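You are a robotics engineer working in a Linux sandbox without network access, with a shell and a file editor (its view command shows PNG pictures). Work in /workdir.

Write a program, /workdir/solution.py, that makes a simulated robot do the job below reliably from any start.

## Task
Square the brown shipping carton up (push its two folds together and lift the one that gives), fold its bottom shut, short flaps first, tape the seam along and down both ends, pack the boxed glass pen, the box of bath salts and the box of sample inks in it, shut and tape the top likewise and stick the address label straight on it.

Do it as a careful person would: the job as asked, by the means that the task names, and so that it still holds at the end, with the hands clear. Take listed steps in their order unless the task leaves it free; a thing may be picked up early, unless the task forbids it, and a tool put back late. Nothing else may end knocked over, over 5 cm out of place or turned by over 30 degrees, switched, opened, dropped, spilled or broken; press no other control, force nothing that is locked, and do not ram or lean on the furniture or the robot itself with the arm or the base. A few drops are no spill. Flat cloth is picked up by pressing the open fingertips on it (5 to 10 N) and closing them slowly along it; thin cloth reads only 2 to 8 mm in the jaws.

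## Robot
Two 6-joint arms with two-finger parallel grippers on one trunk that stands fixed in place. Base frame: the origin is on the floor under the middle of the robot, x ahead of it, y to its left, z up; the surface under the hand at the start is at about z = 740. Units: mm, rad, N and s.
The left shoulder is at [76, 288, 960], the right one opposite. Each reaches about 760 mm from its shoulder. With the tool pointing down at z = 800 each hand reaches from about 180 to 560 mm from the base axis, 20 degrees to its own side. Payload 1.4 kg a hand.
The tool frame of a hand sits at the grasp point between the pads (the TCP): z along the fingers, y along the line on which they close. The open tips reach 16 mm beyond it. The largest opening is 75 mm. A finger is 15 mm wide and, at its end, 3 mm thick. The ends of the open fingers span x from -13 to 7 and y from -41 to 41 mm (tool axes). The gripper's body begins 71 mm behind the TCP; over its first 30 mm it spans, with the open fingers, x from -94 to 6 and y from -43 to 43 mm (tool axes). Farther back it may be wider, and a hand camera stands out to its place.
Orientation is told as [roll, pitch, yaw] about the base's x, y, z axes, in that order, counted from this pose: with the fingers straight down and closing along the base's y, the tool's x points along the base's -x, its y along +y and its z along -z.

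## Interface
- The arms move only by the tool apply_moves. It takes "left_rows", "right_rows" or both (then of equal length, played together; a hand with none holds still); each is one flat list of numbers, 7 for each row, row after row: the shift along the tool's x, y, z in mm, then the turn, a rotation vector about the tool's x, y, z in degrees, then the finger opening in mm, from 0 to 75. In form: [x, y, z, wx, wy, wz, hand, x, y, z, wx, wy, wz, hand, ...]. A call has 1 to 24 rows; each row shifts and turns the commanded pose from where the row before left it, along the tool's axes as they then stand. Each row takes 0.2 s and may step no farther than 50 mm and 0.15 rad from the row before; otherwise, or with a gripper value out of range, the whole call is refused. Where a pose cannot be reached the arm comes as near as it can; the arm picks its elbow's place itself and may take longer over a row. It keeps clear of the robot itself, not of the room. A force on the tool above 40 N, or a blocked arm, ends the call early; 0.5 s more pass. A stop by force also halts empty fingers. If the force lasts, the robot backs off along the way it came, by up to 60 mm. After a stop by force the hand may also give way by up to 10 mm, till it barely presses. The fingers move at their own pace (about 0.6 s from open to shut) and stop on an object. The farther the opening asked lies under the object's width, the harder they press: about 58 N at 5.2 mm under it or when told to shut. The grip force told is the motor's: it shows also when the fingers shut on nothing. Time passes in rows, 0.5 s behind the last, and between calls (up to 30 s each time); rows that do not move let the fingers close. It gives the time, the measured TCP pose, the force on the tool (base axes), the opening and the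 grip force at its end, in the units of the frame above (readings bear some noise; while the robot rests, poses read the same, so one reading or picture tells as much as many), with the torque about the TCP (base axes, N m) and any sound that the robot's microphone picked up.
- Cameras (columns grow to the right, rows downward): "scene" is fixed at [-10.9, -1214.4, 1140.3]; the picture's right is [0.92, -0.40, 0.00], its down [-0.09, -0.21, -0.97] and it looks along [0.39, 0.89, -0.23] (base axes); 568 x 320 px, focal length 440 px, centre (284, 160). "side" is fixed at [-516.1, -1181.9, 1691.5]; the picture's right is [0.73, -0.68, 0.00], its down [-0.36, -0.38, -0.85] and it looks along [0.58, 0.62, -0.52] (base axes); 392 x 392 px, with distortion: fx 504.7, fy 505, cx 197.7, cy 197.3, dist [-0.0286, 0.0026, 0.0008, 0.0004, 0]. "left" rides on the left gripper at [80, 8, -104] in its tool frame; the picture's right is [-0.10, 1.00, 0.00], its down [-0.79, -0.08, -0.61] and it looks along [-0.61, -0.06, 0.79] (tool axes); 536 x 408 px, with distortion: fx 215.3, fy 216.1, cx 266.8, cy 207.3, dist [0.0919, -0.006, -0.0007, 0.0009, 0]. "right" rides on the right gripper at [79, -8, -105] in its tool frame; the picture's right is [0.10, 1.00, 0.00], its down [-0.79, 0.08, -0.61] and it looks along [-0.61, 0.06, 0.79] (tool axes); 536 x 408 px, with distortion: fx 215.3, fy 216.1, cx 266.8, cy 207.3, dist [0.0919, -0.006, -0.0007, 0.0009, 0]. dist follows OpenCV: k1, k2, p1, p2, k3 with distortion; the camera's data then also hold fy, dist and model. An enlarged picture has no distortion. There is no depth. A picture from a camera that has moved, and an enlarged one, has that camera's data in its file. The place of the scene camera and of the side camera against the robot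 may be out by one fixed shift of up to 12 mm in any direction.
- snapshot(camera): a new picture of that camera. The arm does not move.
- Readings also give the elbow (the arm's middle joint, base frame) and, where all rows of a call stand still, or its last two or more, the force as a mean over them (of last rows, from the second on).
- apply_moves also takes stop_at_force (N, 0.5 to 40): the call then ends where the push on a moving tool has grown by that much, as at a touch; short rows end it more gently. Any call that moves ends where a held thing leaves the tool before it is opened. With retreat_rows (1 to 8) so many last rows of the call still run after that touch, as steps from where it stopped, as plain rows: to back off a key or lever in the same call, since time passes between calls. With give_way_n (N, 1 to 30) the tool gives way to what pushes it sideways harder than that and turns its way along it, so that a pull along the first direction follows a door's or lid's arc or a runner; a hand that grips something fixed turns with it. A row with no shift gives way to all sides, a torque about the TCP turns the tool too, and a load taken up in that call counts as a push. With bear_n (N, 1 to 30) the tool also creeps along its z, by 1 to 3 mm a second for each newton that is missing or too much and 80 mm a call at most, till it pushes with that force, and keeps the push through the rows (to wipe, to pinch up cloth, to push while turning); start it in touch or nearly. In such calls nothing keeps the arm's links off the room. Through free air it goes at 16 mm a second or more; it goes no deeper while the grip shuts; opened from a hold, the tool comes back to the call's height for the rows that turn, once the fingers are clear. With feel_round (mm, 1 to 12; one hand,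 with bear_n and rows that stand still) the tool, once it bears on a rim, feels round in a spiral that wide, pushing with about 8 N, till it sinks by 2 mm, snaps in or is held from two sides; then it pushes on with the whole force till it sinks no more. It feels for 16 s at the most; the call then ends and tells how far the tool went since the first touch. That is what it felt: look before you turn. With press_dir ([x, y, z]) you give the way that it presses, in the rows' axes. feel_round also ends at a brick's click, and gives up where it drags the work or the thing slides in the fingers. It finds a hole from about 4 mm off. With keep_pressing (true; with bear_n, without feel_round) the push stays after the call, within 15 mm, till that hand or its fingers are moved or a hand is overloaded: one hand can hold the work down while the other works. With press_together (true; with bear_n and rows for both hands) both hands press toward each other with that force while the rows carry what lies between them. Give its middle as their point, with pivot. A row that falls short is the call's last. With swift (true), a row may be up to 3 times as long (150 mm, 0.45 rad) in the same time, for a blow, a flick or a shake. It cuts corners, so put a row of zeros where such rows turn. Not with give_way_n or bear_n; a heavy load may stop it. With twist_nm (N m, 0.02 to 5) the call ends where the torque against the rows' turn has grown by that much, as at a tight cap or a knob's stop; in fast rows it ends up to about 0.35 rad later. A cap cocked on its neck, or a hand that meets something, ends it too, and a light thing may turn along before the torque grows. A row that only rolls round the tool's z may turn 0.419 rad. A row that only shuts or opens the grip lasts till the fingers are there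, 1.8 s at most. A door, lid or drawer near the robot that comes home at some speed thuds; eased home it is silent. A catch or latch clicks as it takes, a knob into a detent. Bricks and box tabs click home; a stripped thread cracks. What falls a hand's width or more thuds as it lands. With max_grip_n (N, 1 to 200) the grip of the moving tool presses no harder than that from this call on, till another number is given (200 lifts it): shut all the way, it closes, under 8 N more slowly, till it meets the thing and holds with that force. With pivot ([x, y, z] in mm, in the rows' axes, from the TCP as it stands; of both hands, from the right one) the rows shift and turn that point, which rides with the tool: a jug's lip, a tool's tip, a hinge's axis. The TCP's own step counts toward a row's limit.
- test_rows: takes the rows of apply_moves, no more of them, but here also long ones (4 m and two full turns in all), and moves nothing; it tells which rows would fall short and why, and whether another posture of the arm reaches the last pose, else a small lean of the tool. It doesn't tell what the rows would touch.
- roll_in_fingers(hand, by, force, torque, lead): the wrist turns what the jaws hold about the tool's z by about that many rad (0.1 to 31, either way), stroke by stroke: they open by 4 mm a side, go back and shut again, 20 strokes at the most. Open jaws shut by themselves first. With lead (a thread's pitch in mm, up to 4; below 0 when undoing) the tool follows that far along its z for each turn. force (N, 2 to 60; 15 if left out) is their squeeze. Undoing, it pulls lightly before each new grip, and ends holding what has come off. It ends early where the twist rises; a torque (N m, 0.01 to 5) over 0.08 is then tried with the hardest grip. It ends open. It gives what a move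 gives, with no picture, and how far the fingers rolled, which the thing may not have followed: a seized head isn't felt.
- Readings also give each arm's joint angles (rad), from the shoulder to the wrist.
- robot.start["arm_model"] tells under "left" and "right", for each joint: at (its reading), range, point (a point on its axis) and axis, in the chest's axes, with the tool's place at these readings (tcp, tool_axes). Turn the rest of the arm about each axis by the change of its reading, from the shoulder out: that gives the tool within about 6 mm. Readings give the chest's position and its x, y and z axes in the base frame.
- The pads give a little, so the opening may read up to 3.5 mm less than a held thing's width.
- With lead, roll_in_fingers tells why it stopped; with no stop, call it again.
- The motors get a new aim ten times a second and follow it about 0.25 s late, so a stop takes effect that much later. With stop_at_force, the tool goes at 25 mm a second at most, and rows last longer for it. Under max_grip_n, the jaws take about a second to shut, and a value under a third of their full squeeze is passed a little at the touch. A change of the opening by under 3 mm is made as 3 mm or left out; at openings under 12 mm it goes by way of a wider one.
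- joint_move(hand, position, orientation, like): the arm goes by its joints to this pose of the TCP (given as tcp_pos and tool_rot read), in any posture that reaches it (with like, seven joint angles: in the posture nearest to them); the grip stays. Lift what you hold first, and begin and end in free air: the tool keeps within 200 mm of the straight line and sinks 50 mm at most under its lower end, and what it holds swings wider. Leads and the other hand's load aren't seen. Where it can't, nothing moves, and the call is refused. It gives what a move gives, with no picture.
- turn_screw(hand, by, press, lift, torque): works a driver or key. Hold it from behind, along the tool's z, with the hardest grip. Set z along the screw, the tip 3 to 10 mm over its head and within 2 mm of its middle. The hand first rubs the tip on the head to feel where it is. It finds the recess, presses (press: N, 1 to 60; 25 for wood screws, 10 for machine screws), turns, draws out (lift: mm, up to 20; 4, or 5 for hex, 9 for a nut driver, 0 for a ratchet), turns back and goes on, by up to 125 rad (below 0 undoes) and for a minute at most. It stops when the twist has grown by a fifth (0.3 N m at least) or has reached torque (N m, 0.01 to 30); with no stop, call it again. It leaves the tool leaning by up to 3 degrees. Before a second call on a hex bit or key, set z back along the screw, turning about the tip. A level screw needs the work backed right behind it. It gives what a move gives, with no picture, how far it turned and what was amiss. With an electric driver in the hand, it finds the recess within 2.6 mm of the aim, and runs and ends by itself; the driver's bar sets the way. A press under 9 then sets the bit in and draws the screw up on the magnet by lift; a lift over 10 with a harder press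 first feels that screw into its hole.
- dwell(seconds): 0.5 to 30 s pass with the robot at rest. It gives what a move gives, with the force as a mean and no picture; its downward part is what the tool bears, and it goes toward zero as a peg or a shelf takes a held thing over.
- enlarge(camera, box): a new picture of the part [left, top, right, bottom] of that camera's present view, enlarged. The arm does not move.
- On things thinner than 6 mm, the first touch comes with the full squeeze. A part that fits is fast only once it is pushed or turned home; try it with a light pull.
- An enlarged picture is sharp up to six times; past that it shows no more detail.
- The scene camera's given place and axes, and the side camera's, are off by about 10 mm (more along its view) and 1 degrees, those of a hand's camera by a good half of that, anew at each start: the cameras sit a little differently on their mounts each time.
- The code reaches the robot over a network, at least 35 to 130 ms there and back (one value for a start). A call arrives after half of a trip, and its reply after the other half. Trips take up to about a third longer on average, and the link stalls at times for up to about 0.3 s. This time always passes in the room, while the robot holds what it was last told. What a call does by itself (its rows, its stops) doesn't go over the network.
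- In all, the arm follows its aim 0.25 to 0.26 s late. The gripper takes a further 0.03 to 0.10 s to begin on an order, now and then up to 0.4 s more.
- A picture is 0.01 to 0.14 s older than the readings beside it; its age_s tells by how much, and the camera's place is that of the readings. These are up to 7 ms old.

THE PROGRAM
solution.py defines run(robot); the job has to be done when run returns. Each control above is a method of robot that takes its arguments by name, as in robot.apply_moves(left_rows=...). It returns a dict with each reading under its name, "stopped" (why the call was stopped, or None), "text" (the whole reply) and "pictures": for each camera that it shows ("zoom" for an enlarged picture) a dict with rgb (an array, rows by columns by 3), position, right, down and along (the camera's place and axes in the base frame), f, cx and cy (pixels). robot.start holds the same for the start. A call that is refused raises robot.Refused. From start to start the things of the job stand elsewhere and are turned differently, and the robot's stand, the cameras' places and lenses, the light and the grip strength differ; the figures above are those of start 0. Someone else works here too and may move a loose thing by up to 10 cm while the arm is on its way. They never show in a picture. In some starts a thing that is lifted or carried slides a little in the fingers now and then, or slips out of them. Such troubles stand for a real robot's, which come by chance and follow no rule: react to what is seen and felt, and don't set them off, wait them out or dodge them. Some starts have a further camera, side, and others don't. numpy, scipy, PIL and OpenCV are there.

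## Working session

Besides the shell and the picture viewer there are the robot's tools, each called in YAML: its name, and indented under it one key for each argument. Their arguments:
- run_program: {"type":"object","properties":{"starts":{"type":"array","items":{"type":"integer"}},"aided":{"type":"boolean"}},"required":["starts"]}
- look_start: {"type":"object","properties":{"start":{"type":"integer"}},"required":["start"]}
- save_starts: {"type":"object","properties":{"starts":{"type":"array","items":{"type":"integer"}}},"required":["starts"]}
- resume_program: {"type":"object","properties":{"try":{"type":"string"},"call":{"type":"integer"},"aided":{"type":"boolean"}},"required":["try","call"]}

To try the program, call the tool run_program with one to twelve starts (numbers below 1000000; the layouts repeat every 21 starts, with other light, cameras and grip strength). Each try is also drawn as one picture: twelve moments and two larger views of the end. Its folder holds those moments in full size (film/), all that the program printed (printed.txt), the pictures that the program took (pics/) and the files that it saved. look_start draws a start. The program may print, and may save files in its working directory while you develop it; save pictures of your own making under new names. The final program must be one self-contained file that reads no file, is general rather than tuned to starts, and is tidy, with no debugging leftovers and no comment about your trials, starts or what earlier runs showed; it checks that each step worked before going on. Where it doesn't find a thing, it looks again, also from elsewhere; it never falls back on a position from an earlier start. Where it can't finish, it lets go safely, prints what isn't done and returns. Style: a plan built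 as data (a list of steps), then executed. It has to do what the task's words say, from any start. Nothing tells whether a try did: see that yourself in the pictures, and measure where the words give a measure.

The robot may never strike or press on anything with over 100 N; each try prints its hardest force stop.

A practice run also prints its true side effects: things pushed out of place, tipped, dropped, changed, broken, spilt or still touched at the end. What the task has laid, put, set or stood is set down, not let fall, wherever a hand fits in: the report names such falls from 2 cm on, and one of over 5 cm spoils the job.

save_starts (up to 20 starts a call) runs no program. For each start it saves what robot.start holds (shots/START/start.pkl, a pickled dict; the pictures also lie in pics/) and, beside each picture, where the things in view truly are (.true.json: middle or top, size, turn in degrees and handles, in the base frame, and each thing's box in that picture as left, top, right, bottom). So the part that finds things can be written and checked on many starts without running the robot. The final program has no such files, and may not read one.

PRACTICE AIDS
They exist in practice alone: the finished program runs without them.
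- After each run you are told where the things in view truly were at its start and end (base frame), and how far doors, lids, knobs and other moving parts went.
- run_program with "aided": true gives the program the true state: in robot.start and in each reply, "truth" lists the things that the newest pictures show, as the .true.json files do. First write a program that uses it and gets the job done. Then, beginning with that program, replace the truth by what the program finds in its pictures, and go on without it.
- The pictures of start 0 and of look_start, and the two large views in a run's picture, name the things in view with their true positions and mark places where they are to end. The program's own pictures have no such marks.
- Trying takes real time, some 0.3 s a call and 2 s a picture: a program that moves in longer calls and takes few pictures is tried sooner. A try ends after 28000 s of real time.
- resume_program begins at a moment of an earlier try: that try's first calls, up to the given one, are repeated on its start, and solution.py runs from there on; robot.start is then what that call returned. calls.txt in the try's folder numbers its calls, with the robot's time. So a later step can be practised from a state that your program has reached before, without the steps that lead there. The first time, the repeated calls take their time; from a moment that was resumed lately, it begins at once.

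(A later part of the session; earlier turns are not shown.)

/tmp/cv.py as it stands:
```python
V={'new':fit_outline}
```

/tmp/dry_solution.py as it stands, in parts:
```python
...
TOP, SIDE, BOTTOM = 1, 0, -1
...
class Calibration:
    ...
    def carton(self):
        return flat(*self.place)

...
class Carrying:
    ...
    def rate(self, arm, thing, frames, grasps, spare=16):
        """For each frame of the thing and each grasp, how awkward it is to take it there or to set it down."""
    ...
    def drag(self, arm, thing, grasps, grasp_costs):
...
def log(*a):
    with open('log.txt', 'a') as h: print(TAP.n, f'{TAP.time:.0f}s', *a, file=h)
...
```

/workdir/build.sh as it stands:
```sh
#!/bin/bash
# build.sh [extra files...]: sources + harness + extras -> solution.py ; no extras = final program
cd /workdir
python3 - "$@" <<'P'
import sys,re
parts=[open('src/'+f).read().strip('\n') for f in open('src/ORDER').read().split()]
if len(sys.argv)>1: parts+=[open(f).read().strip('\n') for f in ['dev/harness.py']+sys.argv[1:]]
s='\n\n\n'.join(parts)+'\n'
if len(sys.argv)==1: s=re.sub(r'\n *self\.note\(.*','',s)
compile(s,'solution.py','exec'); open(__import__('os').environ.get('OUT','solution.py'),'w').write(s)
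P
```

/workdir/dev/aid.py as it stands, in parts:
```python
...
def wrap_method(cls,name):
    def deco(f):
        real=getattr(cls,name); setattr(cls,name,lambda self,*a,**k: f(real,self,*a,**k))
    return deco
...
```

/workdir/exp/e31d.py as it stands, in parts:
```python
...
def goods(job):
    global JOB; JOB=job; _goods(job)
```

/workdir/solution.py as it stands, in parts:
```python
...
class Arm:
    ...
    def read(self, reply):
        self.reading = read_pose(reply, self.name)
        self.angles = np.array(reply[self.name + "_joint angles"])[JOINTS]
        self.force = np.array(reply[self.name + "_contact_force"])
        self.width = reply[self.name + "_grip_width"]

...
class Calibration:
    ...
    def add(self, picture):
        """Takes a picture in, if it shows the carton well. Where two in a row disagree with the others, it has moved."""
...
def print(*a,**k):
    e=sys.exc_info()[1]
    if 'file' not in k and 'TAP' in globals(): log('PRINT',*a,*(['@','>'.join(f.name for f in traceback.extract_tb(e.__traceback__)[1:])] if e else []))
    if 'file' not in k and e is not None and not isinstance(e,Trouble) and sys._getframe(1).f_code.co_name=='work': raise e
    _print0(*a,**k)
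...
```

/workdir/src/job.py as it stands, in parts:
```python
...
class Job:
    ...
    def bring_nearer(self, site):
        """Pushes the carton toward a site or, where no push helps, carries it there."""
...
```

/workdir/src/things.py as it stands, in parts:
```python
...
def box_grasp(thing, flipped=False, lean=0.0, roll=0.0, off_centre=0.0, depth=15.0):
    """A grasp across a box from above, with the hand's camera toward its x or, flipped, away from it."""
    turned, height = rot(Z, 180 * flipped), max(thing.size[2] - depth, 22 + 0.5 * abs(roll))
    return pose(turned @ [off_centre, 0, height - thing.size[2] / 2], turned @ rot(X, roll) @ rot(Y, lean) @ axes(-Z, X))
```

```bash
cd /workdir && cat > exp/r.py <<'EOF'
RESUME='107_start220/ck_0214*'; STOP_AFTER=10
_N=[0]
@wrap_method(Handling,'plan_push')
def _(real,self,carton,goal):
    return None if carton.up!=SIDE and _N[0]==1 else real(self,carton,goal)
@wrap_method(Job,'fold_short_flaps')
def _(real,self,end):
    if _N[0]==0:
        _N[0]=1; log('forced carry'); self.bring_nearer(self.hands.carton.site+[-25,-45,-8]); _N[0]=2
    return real(self,end)
EOF
./build.sh dev/aid.py exp/r.py
```

```text
(no output)
```

resume_program:
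  try: "107_start220"
  call: 214
  aided: true

```text
start 220: the program ran to its end; ended at 667 s after 110 calls; force stops 0; side effects: none; picture: runs/108_start220/film.png
truly, at the start (base frame, mm): brown shipping carton middle [373.0, -196.0, 742.0], turned -72.0 degrees; boxed glass pen middle [239.0, 122.0, 756.0], turned -89.0 degrees; brown shipping carton inside top [326.0, -211.0, 818.0], turned -72.0 degrees; box of bath salts middle [382.0, 143.0, 760.0], turned 139.0 degrees; box of sample inks middle [345.0, -2.0, 762.0], turned -133.0 degrees; address label middle [510.0, 115.0, 815.0], turned -110.0 degrees; brown shipping carton back wall middle [419.0, -339.0, 751.0], turned to 178.0 degrees (shut 90.0, open 0.0); brown shipping carton back bottom flap middle [329.0, -367.0, 751.0], turned to 0.0 degrees (shut 90.0, open 0.0); brown shipping carton front bottom flap middle [283.0, -225.0, 742.0], turned to 0.0 degrees (shut 90.0, open 0.0); brown shipping carton left wall middle [360.0, -158.0, 748.0], turned to 2.0 degrees (shut 90.0, open 0.0); brown shipping carton left bottom flap middle [275.0, -185.0, 748.0], turned to 0.0 degrees (shut 90.0, open 0.0); brown shipping carton right wall middle [431.0, -377.0, 744.0], turned to 2.0 degrees (shut 90.0, open 0.0); brown shipping carton back top flap middle [508.0, -310.0, 751.0], turned to 0.0 degrees (shut 90.0, open 0.0); brown shipping carton right bottom flap middle [345.0, -404.0, 744.0], turned to -0.0 degrees (shut 90.0, open 0.0); brown shipping carton front top flap middle [462.0, -167.0, 742.0], turned to 0.0 degrees (shut 90.0, open 0.0); brown shipping carton left top flap middle [446.0, -130.0, 748.0], turned to 0.0 degrees (shut 90.0, open 0.0)
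truly, at the end (base frame, mm): brown shipping carton middle [340.0, -173.0, 871.0], turned -87.0 degrees; boxed glass pen middle [295.0, 324.0, 756.0], turned -90.0 degrees; brown shipping carton inside top [417.0, -169.0, 921.0], turned -87.0 degrees; box of bath salts middle [448.0, 349.0, 760.0], turned -90.0 degrees; box of sample inks middle [541.0, 349.0, 762.0], turned 90.0 degrees; address label middle [510.0, 115.0, 815.0], turned -110.0 degrees; brown shipping carton front bottom flap middle [340.0, -173.0, 965.0], turned to 0.0 degrees (shut 90.0, open 0.0); brown shipping carton left bottom flap middle [413.0, -89.0, 925.0], turned to 87.0 degrees (shut 90.0, open 0.0); brown shipping carton back bottom flap middle [494.0, -162.0, 965.0], turned to 0.0 degrees (shut 90.0, open 0.0); brown shipping carton left wall middle [410.0, -51.0, 871.0], turned to 90.8 degrees (shut 90.0, open 0.0); brown shipping carton right bottom flap middle [421.0, -246.0, 924.0], turned to 89.2 degrees (shut 90.0, open 0.0); brown shipping carton back wall middle [494.0, -162.0, 871.0], turned to 89.2 degrees (shut 90.0, open 0.0); brown shipping carton right wall middle [424.0, -284.0, 871.0], turned to 90.8 degrees (shut 90.0, open 0.0); brown shipping carton left top flap middle [410.0, -52.0, 782.0], turned to 0.5 degrees (shut 90.0, open 0.0); brown shipping carton front top flap middle [340.0, -173.0, 778.0], turned to 0.2 degrees (shut 90.0, open 0.0); brown shipping carton back top flap middle [493.0, -162.0, 778.0], turned to 0.8 degrees (shut 90.0, open 0.0)
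truly, parts that move: brown shipping carton back wall turns from 90 (shut) to 0 (open) degrees: 178 at the start, 45 to 178 on the way, 89.2 at the end; brown shipping carton back bottom flap turns from 90 (shut) to 0 (open) degrees: 0 at the start, 0 to 0 on the way, 0 at the end; brown shipping carton front bottom flap turns from 90 (shut) to 0 (open) degrees: 0 at the start, 0 to 0 on the way, 0 at the end; brown shipping carton left wall turns from 90 (shut) to 0 (open) degrees: 2 at the start, 2 to 135 on the way, 90.8 at the end; brown shipping carton left bottom flap turns from 90 (shut) to 0 (open) degrees: 0 at the start, 0 to 143.9 on the way, 87 at the end; brown shipping carton right wall turns from 90 (shut) to 0 (open) degrees: 2 at the start, 2 to 135 on the way, 90.8 at the end; brown shipping carton back top flap turns from 90 (shut) to 0 (open) degrees: 0 at the start, 0 to 0.8 on the way, 0.8 at the end; brown shipping carton right bottom flap turns from 90 (shut) to 0 (open) degrees: -0 at the start, -0 to 147.2 on the way, 89.2 at the end
stopped after step 10
```

```bash
cd /workdir; grep -v "borne" runs/108_start220/log.txt | cut -c1-150
```

```text
214 0s STEP 9 stand the carton bottom up
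220 486s   . arrived l[-0.4  0.1  0.4] r[ 0.3 -0.9 -0.5] | [386.4, -266.9, 3.4] up-0.00 c92.2 [0,0,0,0] [0,0,0,0]
225 491s   . pushed l[ 0.1  0.5 -1.7] r[ 0.7 -1.4 -0.3] | [382.8, -217.1, 1.7] up-0.00 c93.7 [0,0,0,0] [0,0,0,0]
230 499s   seen [385.2, -217.7, 1.8] up0.00 c91.5 [-3,0,-1,2] [0,2,0,1] cpu1
230 499s   true [382.8, -218.4, 1.7] up-0.00 c92.6 [0,0,0,0] [0,0,0,0] 
236 512s   . arrived l[ 3.2 -1.1  3.4] r[-0.1 -0.6  2.8] | [382.8, -218.4, 1.7] up-0.00 c92.6 [0,0,0,0] [0,0,0,0]
238 515s   . clamped l[-4.6 -2.8  0.8] r[-0.3  1.9 -0.8] | [381.7, -217.7, 2.6] up-0.00 c89.7 [0,0,0,0] [0,0,0,0]
240 524s   . carried l[ 1.2 -0.5  3.8] r[-2.   3.6  1.4] | [424.1, -167.9, 0.5] up-1.00 c91.1 [0,0,0,0] [0,0,0,0]
245 534s   seen [425.6, -168.2, 1.3] up-1.00 c91.0 [1,1,0,0] [0,-1,0,0] cpu1
245 534s   true [423.2, -168.0, 1.1] up-1.00 c91.0 [0,0,0,0] [0,0,0,0] 
245 534s   end True cpu20
245 534s CHECKPOINT s10
245 534s STEP 10 fold the short flaps of the bottom
245 534s forced carry
251 548s   . arrived l[ 0.6 -0.9  3.2] r[-0.  -0.3 -0.8] | [423.2, -168.0, 1.0] up-1.00 c91.0 [0,0,0,0] [0,0,0,0]
253 552s   . clamped l[-0.6 -1.6  0.5] r[-0.6  1.8 -2.3] | [422.9, -167.8, 1.2] up-1.00 c91.4 [0,0,0,0] [0,0,0,0]
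254 554s   . carried l[-0.3 -0.8  2.6] r[-2.5  2.  -1.6] | [396.6, -212.6, -7.1] up-1.00 c91.0 [0,0,0,0] [1,0,0,0]
260 569s   seen [399.7, -214.5, -6.8] up-1.00 c90.9 [0,0,0,1] [0,-1,2,0] cpu1
260 569s   true [396.9, -213.3, -6.9] up-1.00 c90.9 [0,0,0,0] [1,0,0,0] 
266 584s   . arrived l[-0.4 -0.4 -0.1] r[ 0.4 -0.7 -0.8] | [396.9, -213.3, -6.9] up-1.00 c90.9 [0,0,0,0] [1,0,0,0]
271 589s   . pushed l[ 0.4 -0.4  1.2] r[-0.3  0.1 -0.4] | [411.6, -168.6, 3.3] up-1.00 c90.9 [0,0,0,0] [1,0,0,0]
276 600s   seen [415.4, -167.8, 3.4] up-1.00 c90.9 [1,3,0,-2] [0,-1,1,1] cpu1
276 600s   true [411.6, -168.6, 3.3] up-1.00 c90.9 [0,0,0,0] [1,0,0,0] 
282 613s   . arrived l[-0.6 -1.2  4.2] r[ 0.4 -0.3 -1.3] | [411.6, -168.6, 3.3] up-1.00 c90.9 [0,0,0,0] [1,0,0,0]
314 652s   . folded 9.0 l[-0.1  0.8  0.4] r[ 0.  -1.3 -2.5] | [412.0, -168.4, 3.4] up-1.00 c90.8 [0,147,0,144] [0,0,1,0]
324 667s   seen [415.6, -167.6, 3.3] up-1.00 c90.9 [0,88,0,86] [0,0,2,0] cpu1
324 667s   true [412.1, -167.9, 3.4] up-1.00 c90.8 [0,89,0,87] [0,0,1,0] 
324 667s   end True cpu7
324 667s CHECKPOINT s11
324 667s PRINT stopped after step 10 @ run><lambda>>work
```

```bash
cd /workdir
ls runs/107_start219 | head -5; cat > exp/r.py <<'EOF'
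RESUME='107_start219/ck_*_s4*'; STOP_AFTER=4
_N=[0]
@wrap_method(Job,'goods_clear')
def _(real,self):
    if _N[0]==0:
        _N[0]=1; thing=self.goods['bath salts']
        choices = np.array([(flipped, lean, roll) for flipped in (0, 1) for lean in range(-10, 11, 10) for roll in (0,)])
        grasps, awkward = [box_grasp(thing, *choice) for choice in choices], np.abs(choices) ** [1, 1, 3] @ [0, 0.05, 0.007]
        log('forced drag',self.carrying.rate(self.rig.left, thing, thing.frame, grasps)); self.carrying.drag(self.rig.left,thing,grasps,awkward)
    return real(self)
@wrap_method(Carrying,'plan_drag')
def _(real,self,*a):
    w=real(self,*a); log('drag',w and w.poses[[0,-1],:3,3]); return w
EOF
./build.sh dev/aid.py exp/r.py
```

```text
calls.txt
cases
ck_0058_s3.pkl
ck_0058_s4.pkl
ck_0088_s5.pkl
```

resume_program:
  try: "107_start219"
  call: 58
  aided: true

```text
start 219: the program ran to its end; ended at 190 s after 56 calls; force stops 0; side effects: none; picture: runs/109_start219/film.png
truly, at the start (base frame, mm): brown shipping carton middle [539.0, -157.0, 742.0], turned -101.0 degrees; boxed glass pen middle [524.0, 248.0, 756.0], turned -74.0 degrees; brown shipping carton inside top [490.0, -148.0, 818.0], turned -101.0 degrees; box of bath salts middle [692.0, 233.0, 760.0], turned -124.0 degrees; box of sample inks middle [594.0, 64.0, 762.0], turned -59.0 degrees; address label middle [718.0, 73.0, 815.0], turned -112.0 degrees; brown shipping carton front bottom flap middle [447.0, -139.0, 742.0], turned to 0.0 degrees (shut 90.0, open 0.0); brown shipping carton left bottom flap middle [458.0, -101.0, 748.0], turned to 0.0 degrees (shut 90.0, open 0.0); brown shipping carton back bottom flap middle [419.0, -287.0, 751.0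], turned to 0.0 degrees (shut 90.0, open 0.0); brown shipping carton right bottom flap middle [416.0, -327.0, 744.0], turned to -0.0 degrees (shut 90.0, open 0.0); brown shipping carton left wall middle [547.0, -117.0, 748.0], turned to 2.0 degrees (shut 90.0, open 0.0); brown shipping carton back wall middle [511.0, -304.0, 751.0], turned to 178.0 degrees (shut 90.0, open 0.0); brown shipping carton right wall middle [504.0, -344.0, 744.0], turned to 2.0 degrees (shut 90.0, open 0.0); brown shipping carton left top flap middle [635.0, -134.0, 748.0], turned to 0.0 degrees (shut 90.0, open 0.0); brown shipping carton front top flap middle [631.0, -174.0, 742.0], turned to 0.0 degrees (shut 90.0, open 0.0); brown shipping carton back top flap middle [604.0, -321.0, 751.0], turned to 0.0 degrees (shut 90.0, open 0.0)
truly, at the end (base frame, mm): boxed glass pen middle [524.0, 248.0, 756.0], turned -74.0 degrees; brown shipping carton inside top [490.0, -148.0, 818.0], turned -101.0 degrees; box of bath salts middle [692.0, 233.0, 760.0], turned -124.0 degrees; box of sample inks middle [588.0, 397.0, 762.0], turned 1.0 degrees; address label middle [718.0, 73.0, 815.0], turned -112.0 degrees; brown shipping carton right bottom flap middle [416.0, -327.0, 744.0], turned to -0.0 degrees (shut 90.0, open 0.0); brown shipping carton back bottom flap middle [419.0, -287.0, 751.0], turned to 0.0 degrees (shut 90.0, open 0.0); brown shipping carton right wall middle [504.0, -344.0, 744.0], turned to 2.0 degrees (shut 90.0, open 0.0); brown shipping carton back wall middle [511.0, -304.0, 751.0], turned to 178.0 degrees (shut 90.0, open 0.0); label feeder middle [742.0, 63.0, 777.0], turned -112.0 degrees; brown shipping carton front bottom flap middle [447.0, -139.0, 742.0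], turned to 0.0 degrees (shut 90.0, open 0.0); brown shipping carton right top flap middle [592.0, -360.0, 744.0], turned to -0.0 degrees (shut 90.0, open 0.0); brown shipping carton back top flap middle [604.0, -321.0, 751.0], turned to 0.0 degrees (shut 90.0, open 0.0); brown shipping carton left bottom flap middle [458.0, -101.0, 748.0], turned to 0.0 degrees (shut 90.0, open 0.0)
truly, parts that move: brown shipping carton front bottom flap turns from 90 (shut) to 0 (open) degrees: 0 at the start, 0 to 0 on the way, 0 at the end; brown shipping carton left bottom flap turns from 90 (shut) to 0 (open) degrees: 0 at the start, 0 to 0 on the way, 0 at the end; brown shipping carton back bottom flap turns from 90 (shut) to 0 (open) degrees: 0 at the start, 0 to 0 on the way, 0 at the end; brown shipping carton right bottom flap turns from 90 (shut) to 0 (open) degrees: -0 at the start, -0 to -0 on the way, -0 at the end; brown shipping carton left wall turns from 90 (shut) to 0 (open) degrees: 2 at the start, 2 to 2 on the way, 2 at the end; brown shipping carton back wall turns from 90 (shut) to 0 (open) degrees: 178 at the start, 178 to 178 on the way, 178 at the end; brown shipping carton right wall turns from 90 (shut) to 0 (open) degrees: 2 at the start, 2 to 2 on the way, 2 at the end; brown shipping carton left top flap turns from 90 (shut) to 0 (open) degrees: 0 at the start, 0 to 0 on the way, 0 at the end
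move the goods out of the way: the hand cannot get at the bath salts
move the goods out of the way: the inks no longer lies as the grasp needs it
stopped after step 4
```

```bash
cd /workdir; grep -v "borne" runs/109_start219/log.txt | cut -c1-150
```

```text
58 0s STEP 4 move the goods out of the way
58 0s forced drag [[inf inf inf inf inf inf]]
63 129s   relook 1 bath salts [696.  232.3] 55 err [ 4.1  4.6 -4.5] -0.7 tilt 0 
63 129s drag None
63 129s PRINT move the goods out of the way: the hand cannot get at the bath salts @ <lambda>>_>drag>first
73 143s   search inks [650.9 114.7] 121 err [ 2.5 -1.3  1.7] 0.1 tilt 0 
73 143s   relook 0 inks [650.9 114.7] 121 err [ 2.5 -1.3  1.7] 0.1 tilt 0 
73 143s PRINT move the goods out of the way: the inks no longer lies as the grasp needs it @ clear_goods>move_goods>move>take>hover>first
82 151s   relook 1 inks [650.8 113.9] 121 err [ 1.8 -0.8 -0.7] -0.2 tilt 0 
82 151s drag [[644.8 116.1 823.9]
 [584.8  86.1 823.9]]
91 163s   relook 1 inks [586.2  83.1] 121 err [ 0.6  0.3 -3.2] -0.2 tilt 0 
97 170s   relook 1 inks [583.6  84.7] 121 err [ 3.4  1.6 -0.4] -0.7 tilt 0 
104 178s   grasp0 inks unseen w 51.1 true-old [ 1.3 -3.1  1.8] 0
114 190s   relook 0 inks [594.8 398.2] 179 err [ 0.6 -6.6 -4.7] -1.0 tilt 0 
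114 190s   end True cpu2
114 190s CHECKPOINT s5
114 190s PRINT stopped after step 4 @ run><lambda>>work
```

```bash
cd /workdir && grep -H -A6 "PRINT.*lost what" runs/*/log.txt | grep "PRINT.*lost\| search " | sed 's/runs.//; s/log.txt//' | cut -c1-175
```

```text
060_start0/:83 158s PRINT move the goods out of the way: a hand has lost what it held
060_start0/:84 159s PRINT move the goods out of the way: a hand has lost what it held
060_start0/:85 160s PRINT move the goods out of the way: a hand has lost what it held
060_start0/:86 161s PRINT move the goods out of the way: a hand has lost what it held
060_start0/:87 162s PRINT move the goods out of the way: a hand has lost what it held
060_start4/:78 161s PRINT move the goods out of the way: a hand has lost what it held
060_start4/:79 162s PRINT move the goods out of the way: a hand has lost what it held
060_start4/:80 163s PRINT move the goods out of the way: a hand has lost what it held
060_start4/:81 164s PRINT move the goods out of the way: a hand has lost what it held
060_start4/:82 165s PRINT move the goods out of the way: a hand has lost what it held
084_start14/:527 986s PRINT tape the bottom: a hand has lost what it held @ tape>take>straight>play
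084_start14/-534 994s   search tape gun [ 356.5 -704.3] -133 err [-4.3  5.  -1. ] 0.0 tilt 0 
084_start22/:585 994s PRINT pack the inks: a hand has lost what it held @ recover>withdraw>play
084_start22/-592 1003s   search inks [622.6 300.3] -1 err [ 0.4  2.9 -5.6] -0.1 tilt 0 
085_start19/:110 219s PRINT lay the tape gun ready: a hand has lost what it held @ lay_gun_ready>move>take>straight>play
085_start19/-117 226s   search tape gun [ 386.4 -657.3] 15 err [ 4.2 -4.9 -3.9] 1.0 tilt 0 
086_start38/:88 193s PRINT move the goods out of the way: a hand has lost what it held @ clear_goods>move_goods>move>take>straight>play
086_start38/-96 202s   search pen [306.3  75.7] 90 err [-1.  -2.2 -1.9] 0.1 tilt 0 
087_start31/:599 1079s PRINT pack the bath salts: a hand has lost what it held @ pack>move_goods>move>take>straight>play
087_start31/-607 1087s   search bath salts [445.7 348.7] 89 err [ 2.5 -0.6 -5.2] -0.5 tilt 0 
087_start33/:556 977s PRINT pack the bath salts: a hand has lost what it held @ pack>move_goods>move>take>straight>play
087_start33/-564 985s   search bath salts [509.2 300.3] 88 err [-1.5 -2.7 -5.5] -0.7 tilt 0 
089_start57/:656 1216s PRINT pack the inks: a hand has lost what it held @ pack>move_goods>move>set_down>straight>play
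089_start57/-665 1230s   search inks [315.9  33.7] 30 err [-1.1 -1.4  1.2] -0.9 tilt 0 
097_start80/:519 979s PRINT pack the pen: a hand has lost what it held @ pack>move_goods>move>take>straight>play
097_start80/-527 988s   search pen [332.8 273. ] 89 err [-0.6  0.6 -0.9] 0.7 tilt 0 
101_start107/:607 1077s PRINT pack the bath salts: a hand has lost what it held @ pack>move_goods>move>take>straight>play
101_start107/-615 1085s   search bath salts [365.7 181. ] 28 err [ 1.4 -0.4 -1.5] -0.6 tilt 0 
101_start107/:712 1213s PRINT pack the inks: a hand has lost what it held @ pack>take>straight>play
101_start107/-720 1222s   search inks [315.6  45. ] 1 err [ 3.5 -1.1 -4.9] -0.6 tilt 0 
101_start122/:1050 1835s PRINT put the tape gun back: a hand has lost what it held @ return_gun>move>take>straight>play
101_start122/-1058 1844s   search tape gun [ 306.1 -681.3] 31 err [ 3.9 -3.7 -3.5] 0.5 tilt 0 
103_start131/:605 1052s PRINT pack the inks: a hand has lost what it held @ pack>move_goods>move>take>straight>play
103_start131/-613 1062s   search inks [621.1 295.3] 0 err [-4.   5.4 -7.7] -0.6 tilt 0 
105_start200/:428 751s PRINT tape the bottom: a hand has lost what it held @ tape>travel>play
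105_start200/-436 759s   search tape gun [ 442.  -703.9] 35 err [  3.1 -11.1  -1.9] 0.8 tilt 0 BAD
105_start200/:678 1145s PRINT pack the inks: a hand has lost what it held @ pack>lower>travel>play
105_start200/-686 1153s   search inks [398.6  47.8] 142 err [ 0.7  4.6 -3.7] -1.0 tilt 0 
106_start217/:68 161s PRINT move the goods out of the way: a hand has lost what it held @ clear_goods>move_goods>move>take>straight>play
106_start217/-76 172s   search inks [647.1 121.2] 90 err [ 0.7 -5.8 -5.5] -0.4 tilt 0 
107_start206/:68 155s PRINT move the goods out of the way: a hand has lost what it held @ clear_goods>move_goods>move>take>straight>play
107_start206/-76 163s   search inks [491.5 183. ] 78 err [ 1.5 -4.4 -3. ] -0.8 tilt 0 
107_start206/:598 1067s PRINT pack the bath salts: a hand has lost what it held @ pack>move_goods>move>set_down>travel>play
107_start206/-606 1078s   search bath salts [379.3 136.1] 57 err [ 0.3 -6.1 -3.8] -0.2 tilt 0 
```

```bash
cd /workdir; cat src/kin.py | head -160; cat src/packing.py src/label.py
```

```text
"""Squares up a flat shipping carton, shuts and tapes its bottom, packs three boxes, shuts and tapes its top, and labels it.

The job is the list PLAN at the end of this file: each step has a method that does it and one that checks it.
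Lengths are in mm and forces in N; joint angles are in rad and all other angles in degrees."""

import re
from collections import namedtuple
from contextlib import contextmanager, suppress
from functools import cached_property, partial
from itertools import product, tee

import cv2
import numpy as np
from scipy.ndimage import gaussian_filter1d, map_coordinates
from scipy.spatial.transform import Rotation

# ----------------------------------------------------------------------------------------------------------------------
# Geometry
# ----------------------------------------------------------------------------------------------------------------------

TABLE = 740.0
DOWN = np.diag([-1.0, 1.0, -1.0])
X, Y, Z = np.eye(3)
SIGNS = np.mgrid[-1:2:2, -1:2:2, -1:2:2].reshape(3, -1).T
BOX_EDGES = np.array([[corner, corner | bit] for bit in (4, 2, 1) for corner in range(8) if not corner & bit])


class Trouble(Exception):
    """A step cannot be done, or did not work."""


def first(results, what):
    """The first of these results that is not None."""
    for result in results:
        if result is not None:
            return result
    raise Trouble(what)


def unit(v):
    v = np.asarray(v, float)
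    return v / np.linalg.norm(v, axis=-1, keepdims=True)


def skew(w):
    return np.array([[0, -w[2], w[1]], [w[2], 0, -w[0]], [-w[1], w[0], 0]])


def expm(w):
    angle = np.sqrt(w @ w)
    if angle < 1e-12:
        return np.eye(3)
    k = skew(w / angle)
    return np.eye(3) + np.sin(angle) * k + (1 - np.cos(angle)) * (k @ k)


def logm(r):
    w = np.array([r[2, 1] - r[1, 2], r[0, 2] - r[2, 0], r[1, 0] - r[0, 1]]) / 2
    sine, cosine = np.sqrt(w @ w), (r[0, 0] + r[1, 1] + r[2, 2] - 1) / 2
    if cosine < -0.99:
        return Rotation.from_matrix(r).as_rotvec()
    return w * (np.arctan2(sine, cosine) / sine if sine > 1e-9 else 1.0)


def rot(axis, degrees):
    return expm(unit(axis) * np.radians(degrees))


def spun(axis, angles):
    """Rotations about one axis by many angles in rad."""
    k, angles = skew(axis), np.asarray(angles)[..., None, None]
    return np.eye(3) + np.sin(angles) * k + (1 - np.cos(angles)) * (k @ k)


def angle_about(axis, a, b):
    """The angle in rad that turns a toward b about an axis."""
    return np.arctan2(np.cross(a, b) @ axis, (a * b).sum(axis=-1) - (a @ axis) * (b @ axis))


def pose(p=(0, 0, 0), r=np.eye(3)):
    t = np.eye(4)
    t[:3, :3], t[:3, 3] = r, p
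    return t


def poses_of(places, turns):
    """Many poses at once."""
    t = np.zeros(np.broadcast_shapes(np.shape(places)[:-1], np.shape(turns)[:-2]) + (4, 4))
    t[..., :3, :3], t[..., :3, 3], t[..., 3, 3] = turns, places, 1
    return t


def inv(t):
    return pose(-t[:3, :3].T @ t[:3, 3], t[:3, :3].T)


def apply(t, points):
    return np.asarray(points, float) @ t[:3, :3].T + t[:3, 3]


def axes(z, x):
    """The rotation whose z axis is z and whose x axis is as near to x as it can be."""
    z = unit(z)
    x = unit(np.asarray(x, float) - z * np.dot(x, z))
    return np.column_stack([x, np.cross(z, x), z])


def twist(v):
    """The pose for three shifts in mm and a rotation vector in degrees."""
    return pose(v[:3], expm(np.radians(v[3:6])))


def turn(point, axis, degrees):
    """The motion about an axis through a point."""
    r = rot(axis, degrees)
    return pose(np.asarray(point, float) - r @ point, r)


def shifted(t, by):
    return pose(t[:3, 3] + by, t[:3, :3])


def flat(x, y, yaw, z=TABLE):
    return pose([x, y, z], rot(Z, yaw))


def nudged(frame, x):
    """A frame shifted along its x and y, and turned about its z by so many degrees."""
    return frame @ flat(*x[:3], 0)


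def heading(v):
    return np.degrees(np.arctan2(v[1], v[0]))


def wrap(degrees, period=360):
    return (degrees + period / 2) % period - period / 2


def blend(a, b, s):
    return pose(a[:3, 3] + s * (b[:3, 3] - a[:3, 3]), a[:3, :3] @ expm(s * logm(a[:3, :3].T @ b[:3, :3])))


def gap(a, b):
    """Distance in mm and angle in degrees between two poses."""
    return np.linalg.norm(a[:3, 3] - b[:3, 3]), np.degrees(np.linalg.norm(logm(a[:3, :3].T @ b[:3, :3])))


def line(poses, step=25.0, degrees=6.0):
    """Poses in small steps along the straight lines through the given ones, without the first."""
    result = []
    for a, b in zip(poses, poses[1:]):
        distance, angle = gap(a, b)
        n = int(max(1, np.ceil(distance / step), np.ceil(angle / degrees)))
        result += [blend(a, b, (k + 1) / n) for k in range(n)]
    return result


class Box:
    """A box about the origin of a frame."""
# ----------------------------------------------------------------------------------------------------------------------
# Packing
# ----------------------------------------------------------------------------------------------------------------------

Seat = namedtuple("Seat", "across above turned leans off_centre depth")
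SEATS = {"pen": Seat(48, 0, 0, [20, 23], -4, 7), "bath salts": Seat(-15, 0, 0, [2, 4, 6], -4, 9), "inks": Seat(-15, 40, 90, [0, 4], 13, 6)}
Descent = namedtuple("Descent", "way end")


def floor_of(carton):
    """The frame on the upright carton's floor, with x along it to the robot's right."""
    return seam_of(carton) @ pose(-Z * (HEIGHT - BOARD))


def packing_grasps(thing):
    return [box_grasp(thing, flipped, 0, 0, *SEATS[thing.name][-2:]) for flipped in (False, True)]


class Packing:
    """The right hand lowers the goods into the carton."""

    def __init__(self, rig, carrying):
        self.rig, self.carrying = rig, carrying

    def plan(self, carton, thing, grasp, give=8):
        """How the hand takes a thing down between the open flaps to its seat, or None. The flaps may give by so many mm.

        A leaning box is set on its near edge, and settles when it is let go."""
        arm, seat, floor, best = self.rig.right, SEATS[thing.name], floor_of(carton), None
        walls = [box for name, box in carton.panels().items() if name[-1] != BOTTOM]
        places, leans = np.mgrid[-45:46:7.5, -10:36:5].reshape(2, -1)
        heights = np.linspace(235, seat.above + 110, 5)
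        for flip, lean in product((0, 180), seat.leans):
            end = pose([0, seat.across, seat.above + thing.size[2] / 2], rot(Z, seat.turned + flip))
            leaning = turn([0, seat.across - thing.span(end, Y) / 2, seat.above], X, lean) @ end @ grasp
            layers = [poses_of(np.column_stack([np.full(len(places), leaning[0, 3]), places, np.full(len(places), height)]),
                               spun(X, np.radians(leans - lean)) @ leaning[:3, :3]) for height in heights]
            layers += [np.tile(shifted(leaning, above * (Z - Y * np.tan(np.radians(lean)))), (len(places), 1, 1)) for above in (44, 0)]
            with arm.supposing(**load_of(thing, grasp), link_balls=arm.link_balls + [0, 0, 0, 11]):
                way = self.rig.plan(arm, floor @ np.array(layers), lean / 12, touched=[walls] * len(layers), grip=thing.width + 6, room=-give,
                                    ignore=("carton", "table", "arm", *SEATS))
            if way and (best is None or way.cost < best.way.cost):
                best = Descent(way, floor @ end)
        return best

    def lower(self, carton, thing):
        """Takes a thing down to its seat and the hand out again. One that slips out on the way down is left where it comes to lie."""
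        rig, arm, no_way = self.rig, self.rig.right, f"the hand finds no way into the carton with the {thing.name}"
        rig.travel(arm, first([self.plan(carton, thing, thing.grasp, 14)], no_way).way.qs[0])
        self.carrying.regard(arm)
        way, end = first([self.plan(carton, thing, thing.grasp, 14)], no_way)
        rig.travel(arm, way.qs[0])
        rig.settle(arm)
        try:
            rig.straight({arm: [*way.poses[1:-1], blend(way.poses[-2], way.poses[-1], 0.8)]}, step=12, degrees=3)
            self.note("lowered")
            seated = rig.settle(arm)
            if seated:
                rig.straight({arm: way.poses[-1]}, {arm: -(thing.weight + 0.5) * Z}, rows=3, at=arm.middle)
        except Trouble:
            rig.call("dwell", seconds=1)
            seated = arm.has_lost_load()
        if seated:
            self.carrying.let_go(arm, 10)
            thing.frame = end
        rig.straight({arm: [*(at for at in way.poses[-2:0:-1] if at[2, 3] > arm.target[2, 3]), way.poses[0]]}, step=15, degrees=4)
        if not seated:
            raise Trouble(f"something is in the way of the {thing.name}")
# ----------------------------------------------------------------------------------------------------------------------
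# The label
# ----------------------------------------------------------------------------------------------------------------------

LABEL_LENGTH, PINCHED, GAPE = 114.0, 14.0, 28.0
LABEL_SPOT = pose([-3, -30, 0])                                   # in the frame of the seam
Pinch = namedtuple("Pinch", "swing side")
PINCHES = [Pinch(swing, side) for swing in (-15, 0, -28, 15, -40, 28) for side in (-1, 1)]
Sticking = namedtuple("Sticking", "take lay pin")


def pinching(label, pinch, pitch, raised=0.0):
    """The tool's pose with the label's near end between the fingertips, raised about its far end by so many degrees."""
    tip = LABEL_LENGTH / 2 * X - (LABEL_LENGTH - PINCHED) * rot(Y, raised)[:, 0]
    return label @ pose(tip, rot(Y, pitch) @ rot(Z, pinch.swing) @ axes(X, pinch.side * Y)) @ pose(-TIP)


class Labelling:
    """The left hand takes the label and lays it on the carton, the right one pins it, and one of them dabs it down."""

    def __init__(self, rig, hands):
        self.rig, self.hands = rig, hands

    def plan_taking(self, label, pinch):
        ways = [[shifted(at, -35 * unit(at[:3, 2] * [1, 1, 0])), at, pinching(label, pinch, pitch, 25), shifted(at, 70 * Z - 20 * label[:3, 0])]
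                for pitch in (0, 10, 20, 30) for at in [shifted(pinching(label, pinch, pitch), -pitch / 10 * Z)]]
        return self.rig.choose(self.rig.left, ways, np.array([0, 1, 3, 12]), grip=GAPE, room=7, ignore=("label", "arm"))

    def plan_dabbing(self, carton):
        """The arm that can best press the label on, and its way; or None."""
        turns, links, leans = paired_turns([0, 180], np.arange(-56, 57, 8))
        places = [(50, 20), *((x, 0) for x in np.linspace(50, -50, 6))]
        faces = np.array([seam_of(carton) @ LABEL_SPOT @ pose([x, 0, above], axes(-Y, X)) for x, above in places])
        ways = [(arm, self.rig.plan(arm, faces[:, None] @ touching(0 * Y, Y, turns), ((np.abs(leans) - 30) / 25) ** 2, links,
                                    grip=56, ignore=("carton", "arm"), touched=[carton.boxes()] * len(places))) for arm in self.rig.arms]
        return min((choice for choice in ways if choice[1]), key=lambda choice: choice[1].cost, default=None)

    def plan(self, carton, label):
        """The ways of both hands for sticking this label on the carton, or None."""
        rig, walls, spot, best = self.rig, carton.boxes(), seam_of(carton) @ LABEL_SPOT, None
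        points = apply(spot, [[44, 0, 25], [44, 0, 0], [5, 0, 0], [5, 0, 25]])
        for pinch in PINCHES if self.plan_dabbing(carton) else ():
            take = self.plan_taking(label, pinch)
            ways = [[shifted(pinching(spot, pinch, pitch, 50), 25 * Z)] + [pinching(spot, pinch, pitch, raised) for raised in (45, 30, 17, 6)]
                    + [pinching(spot, pinch, pitch, 6) @ pose(-40 * Z)] for pitch in (28, 34, 40)]
            lay = take and rig.choose(rig.left, ways, np.array([0, 1, 4]), grip=8, ignore=("carton", "arm"), touched=[walls] * 6, room=2)
            with rig.left.supposing(grip=8):
                pin = lay and rig.plan(rig.right, **fingertip_layers(points, np.tile(Z, (4, 1)), 55), grip=0, thrust=-5 * Z,
                                       ignore=("carton",), touched=[walls] * 4, others=lay.qs[[4] * 4])
            cost = pin and take.cost + lay.cost + pin.cost + abs(pinch.swing) / 8
            if pin and (best is None or cost < best[0]):
                best = cost, Sticking(take, lay, pin)

    def take(self, way):
        rig, left = self.rig, self.rig.left
        self.hands.go_to({left: way}, {left: GAPE})
        rig.straight({left: way.poses[1]}, step=8)
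        if not rig.settle(left, within=1.2):
            rig.straight({left: way.poses[0]})
            raise Trouble("something keeps the fingers from the label")
        rig.fingers({left: 0})
        rig.straight({left: way.poses[2:]}, step=8)
        self.note("label taken")

    def press(self, arm, at, force):
        """Comes down on a place from just above it, and presses."""
        self.rig.straight({arm: [shifted(at, 10 * Z), at, at]}, {arm: np.outer([0, 0, -force], Z)}, rows=2)

    def lift(self, arm):
        self.rig.straight({arm: [arm.target, shifted(arm.target, 10 * Z)]}, rows=2)

    def lay(self, lay, pin):
        rig, (left, right) = self.rig, self.rig.arms
        with left.supposing(held=np.array([[0, 0, z, 42] for z in (45, 80)])):
            self.hands.go_to({left: lay})
        rig.straight({left: lay.poses[1]}, step=8)
        rig.settle(left, within=1.2)
        rig.straight({left: lay.poses[2:5]}, step=6)
        self.note("laid")
        self.hands.go_to({right: pin})
        self.press(right, pin.poses[1], 5)
        self.lift(right)
        self.press(right, pin.poses[2], 5)
        self.note("pinned")
        rig.fingers({left: 8})
        rig.straight({left: lay.poses[5]}, step=4)
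        self.lift(right)
        rig.straight({right: pin.poses[3]})
        rig.park(right)

    def dab(self, arm, way):
        """Presses the label on with the fingertips, place by place."""
        self.rig.park(self.rig.other(arm))
        for opening in (16, 56):
            self.hands.go_to({arm: way}, {arm: opening})
            for place in way.poses[1:]:
                self.press(arm, place, 7)
                self.lift(arm)
            self.note("dabbed")
```

```bash
cd /workdir && ./build.sh && cp -r src src_old_110 && cp solution.py runs/final_110.py && wc solution.py && grep -n "note\|truth\|open(\|pickle\|log(" solution.py | grep -v "np.log(" ; python3 - <<'EOF'
import ast,re,collections
s=open('/workdir/solution.py').read(); t=ast.parse(s)
words=collections.Counter(re.findall(r'[A-Za-z_]\w*',s))
names=set()
for n in ast.walk(t):
    if isinstance(n,(ast.FunctionDef,ast.ClassDef)): names.add(n.name)
    elif isinstance(n,ast.Name) and isinstance(n.ctx,ast.Store): names.add(n.id)
    elif isinstance(n,ast.Attribute) and isinstance(n.ctx,ast.Store): names.add(n.attr)
    elif isinstance(n,ast.alias): names.add(n.asname or n.name)
    elif isinstance(n,ast.arg): names.add(n.arg)
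print([n for n in names if words[n]==1]); print(max(map(len,s.split('\n'))))
EOF
```

```text
  3170  20509 172685 solution.py
['run']
168
```

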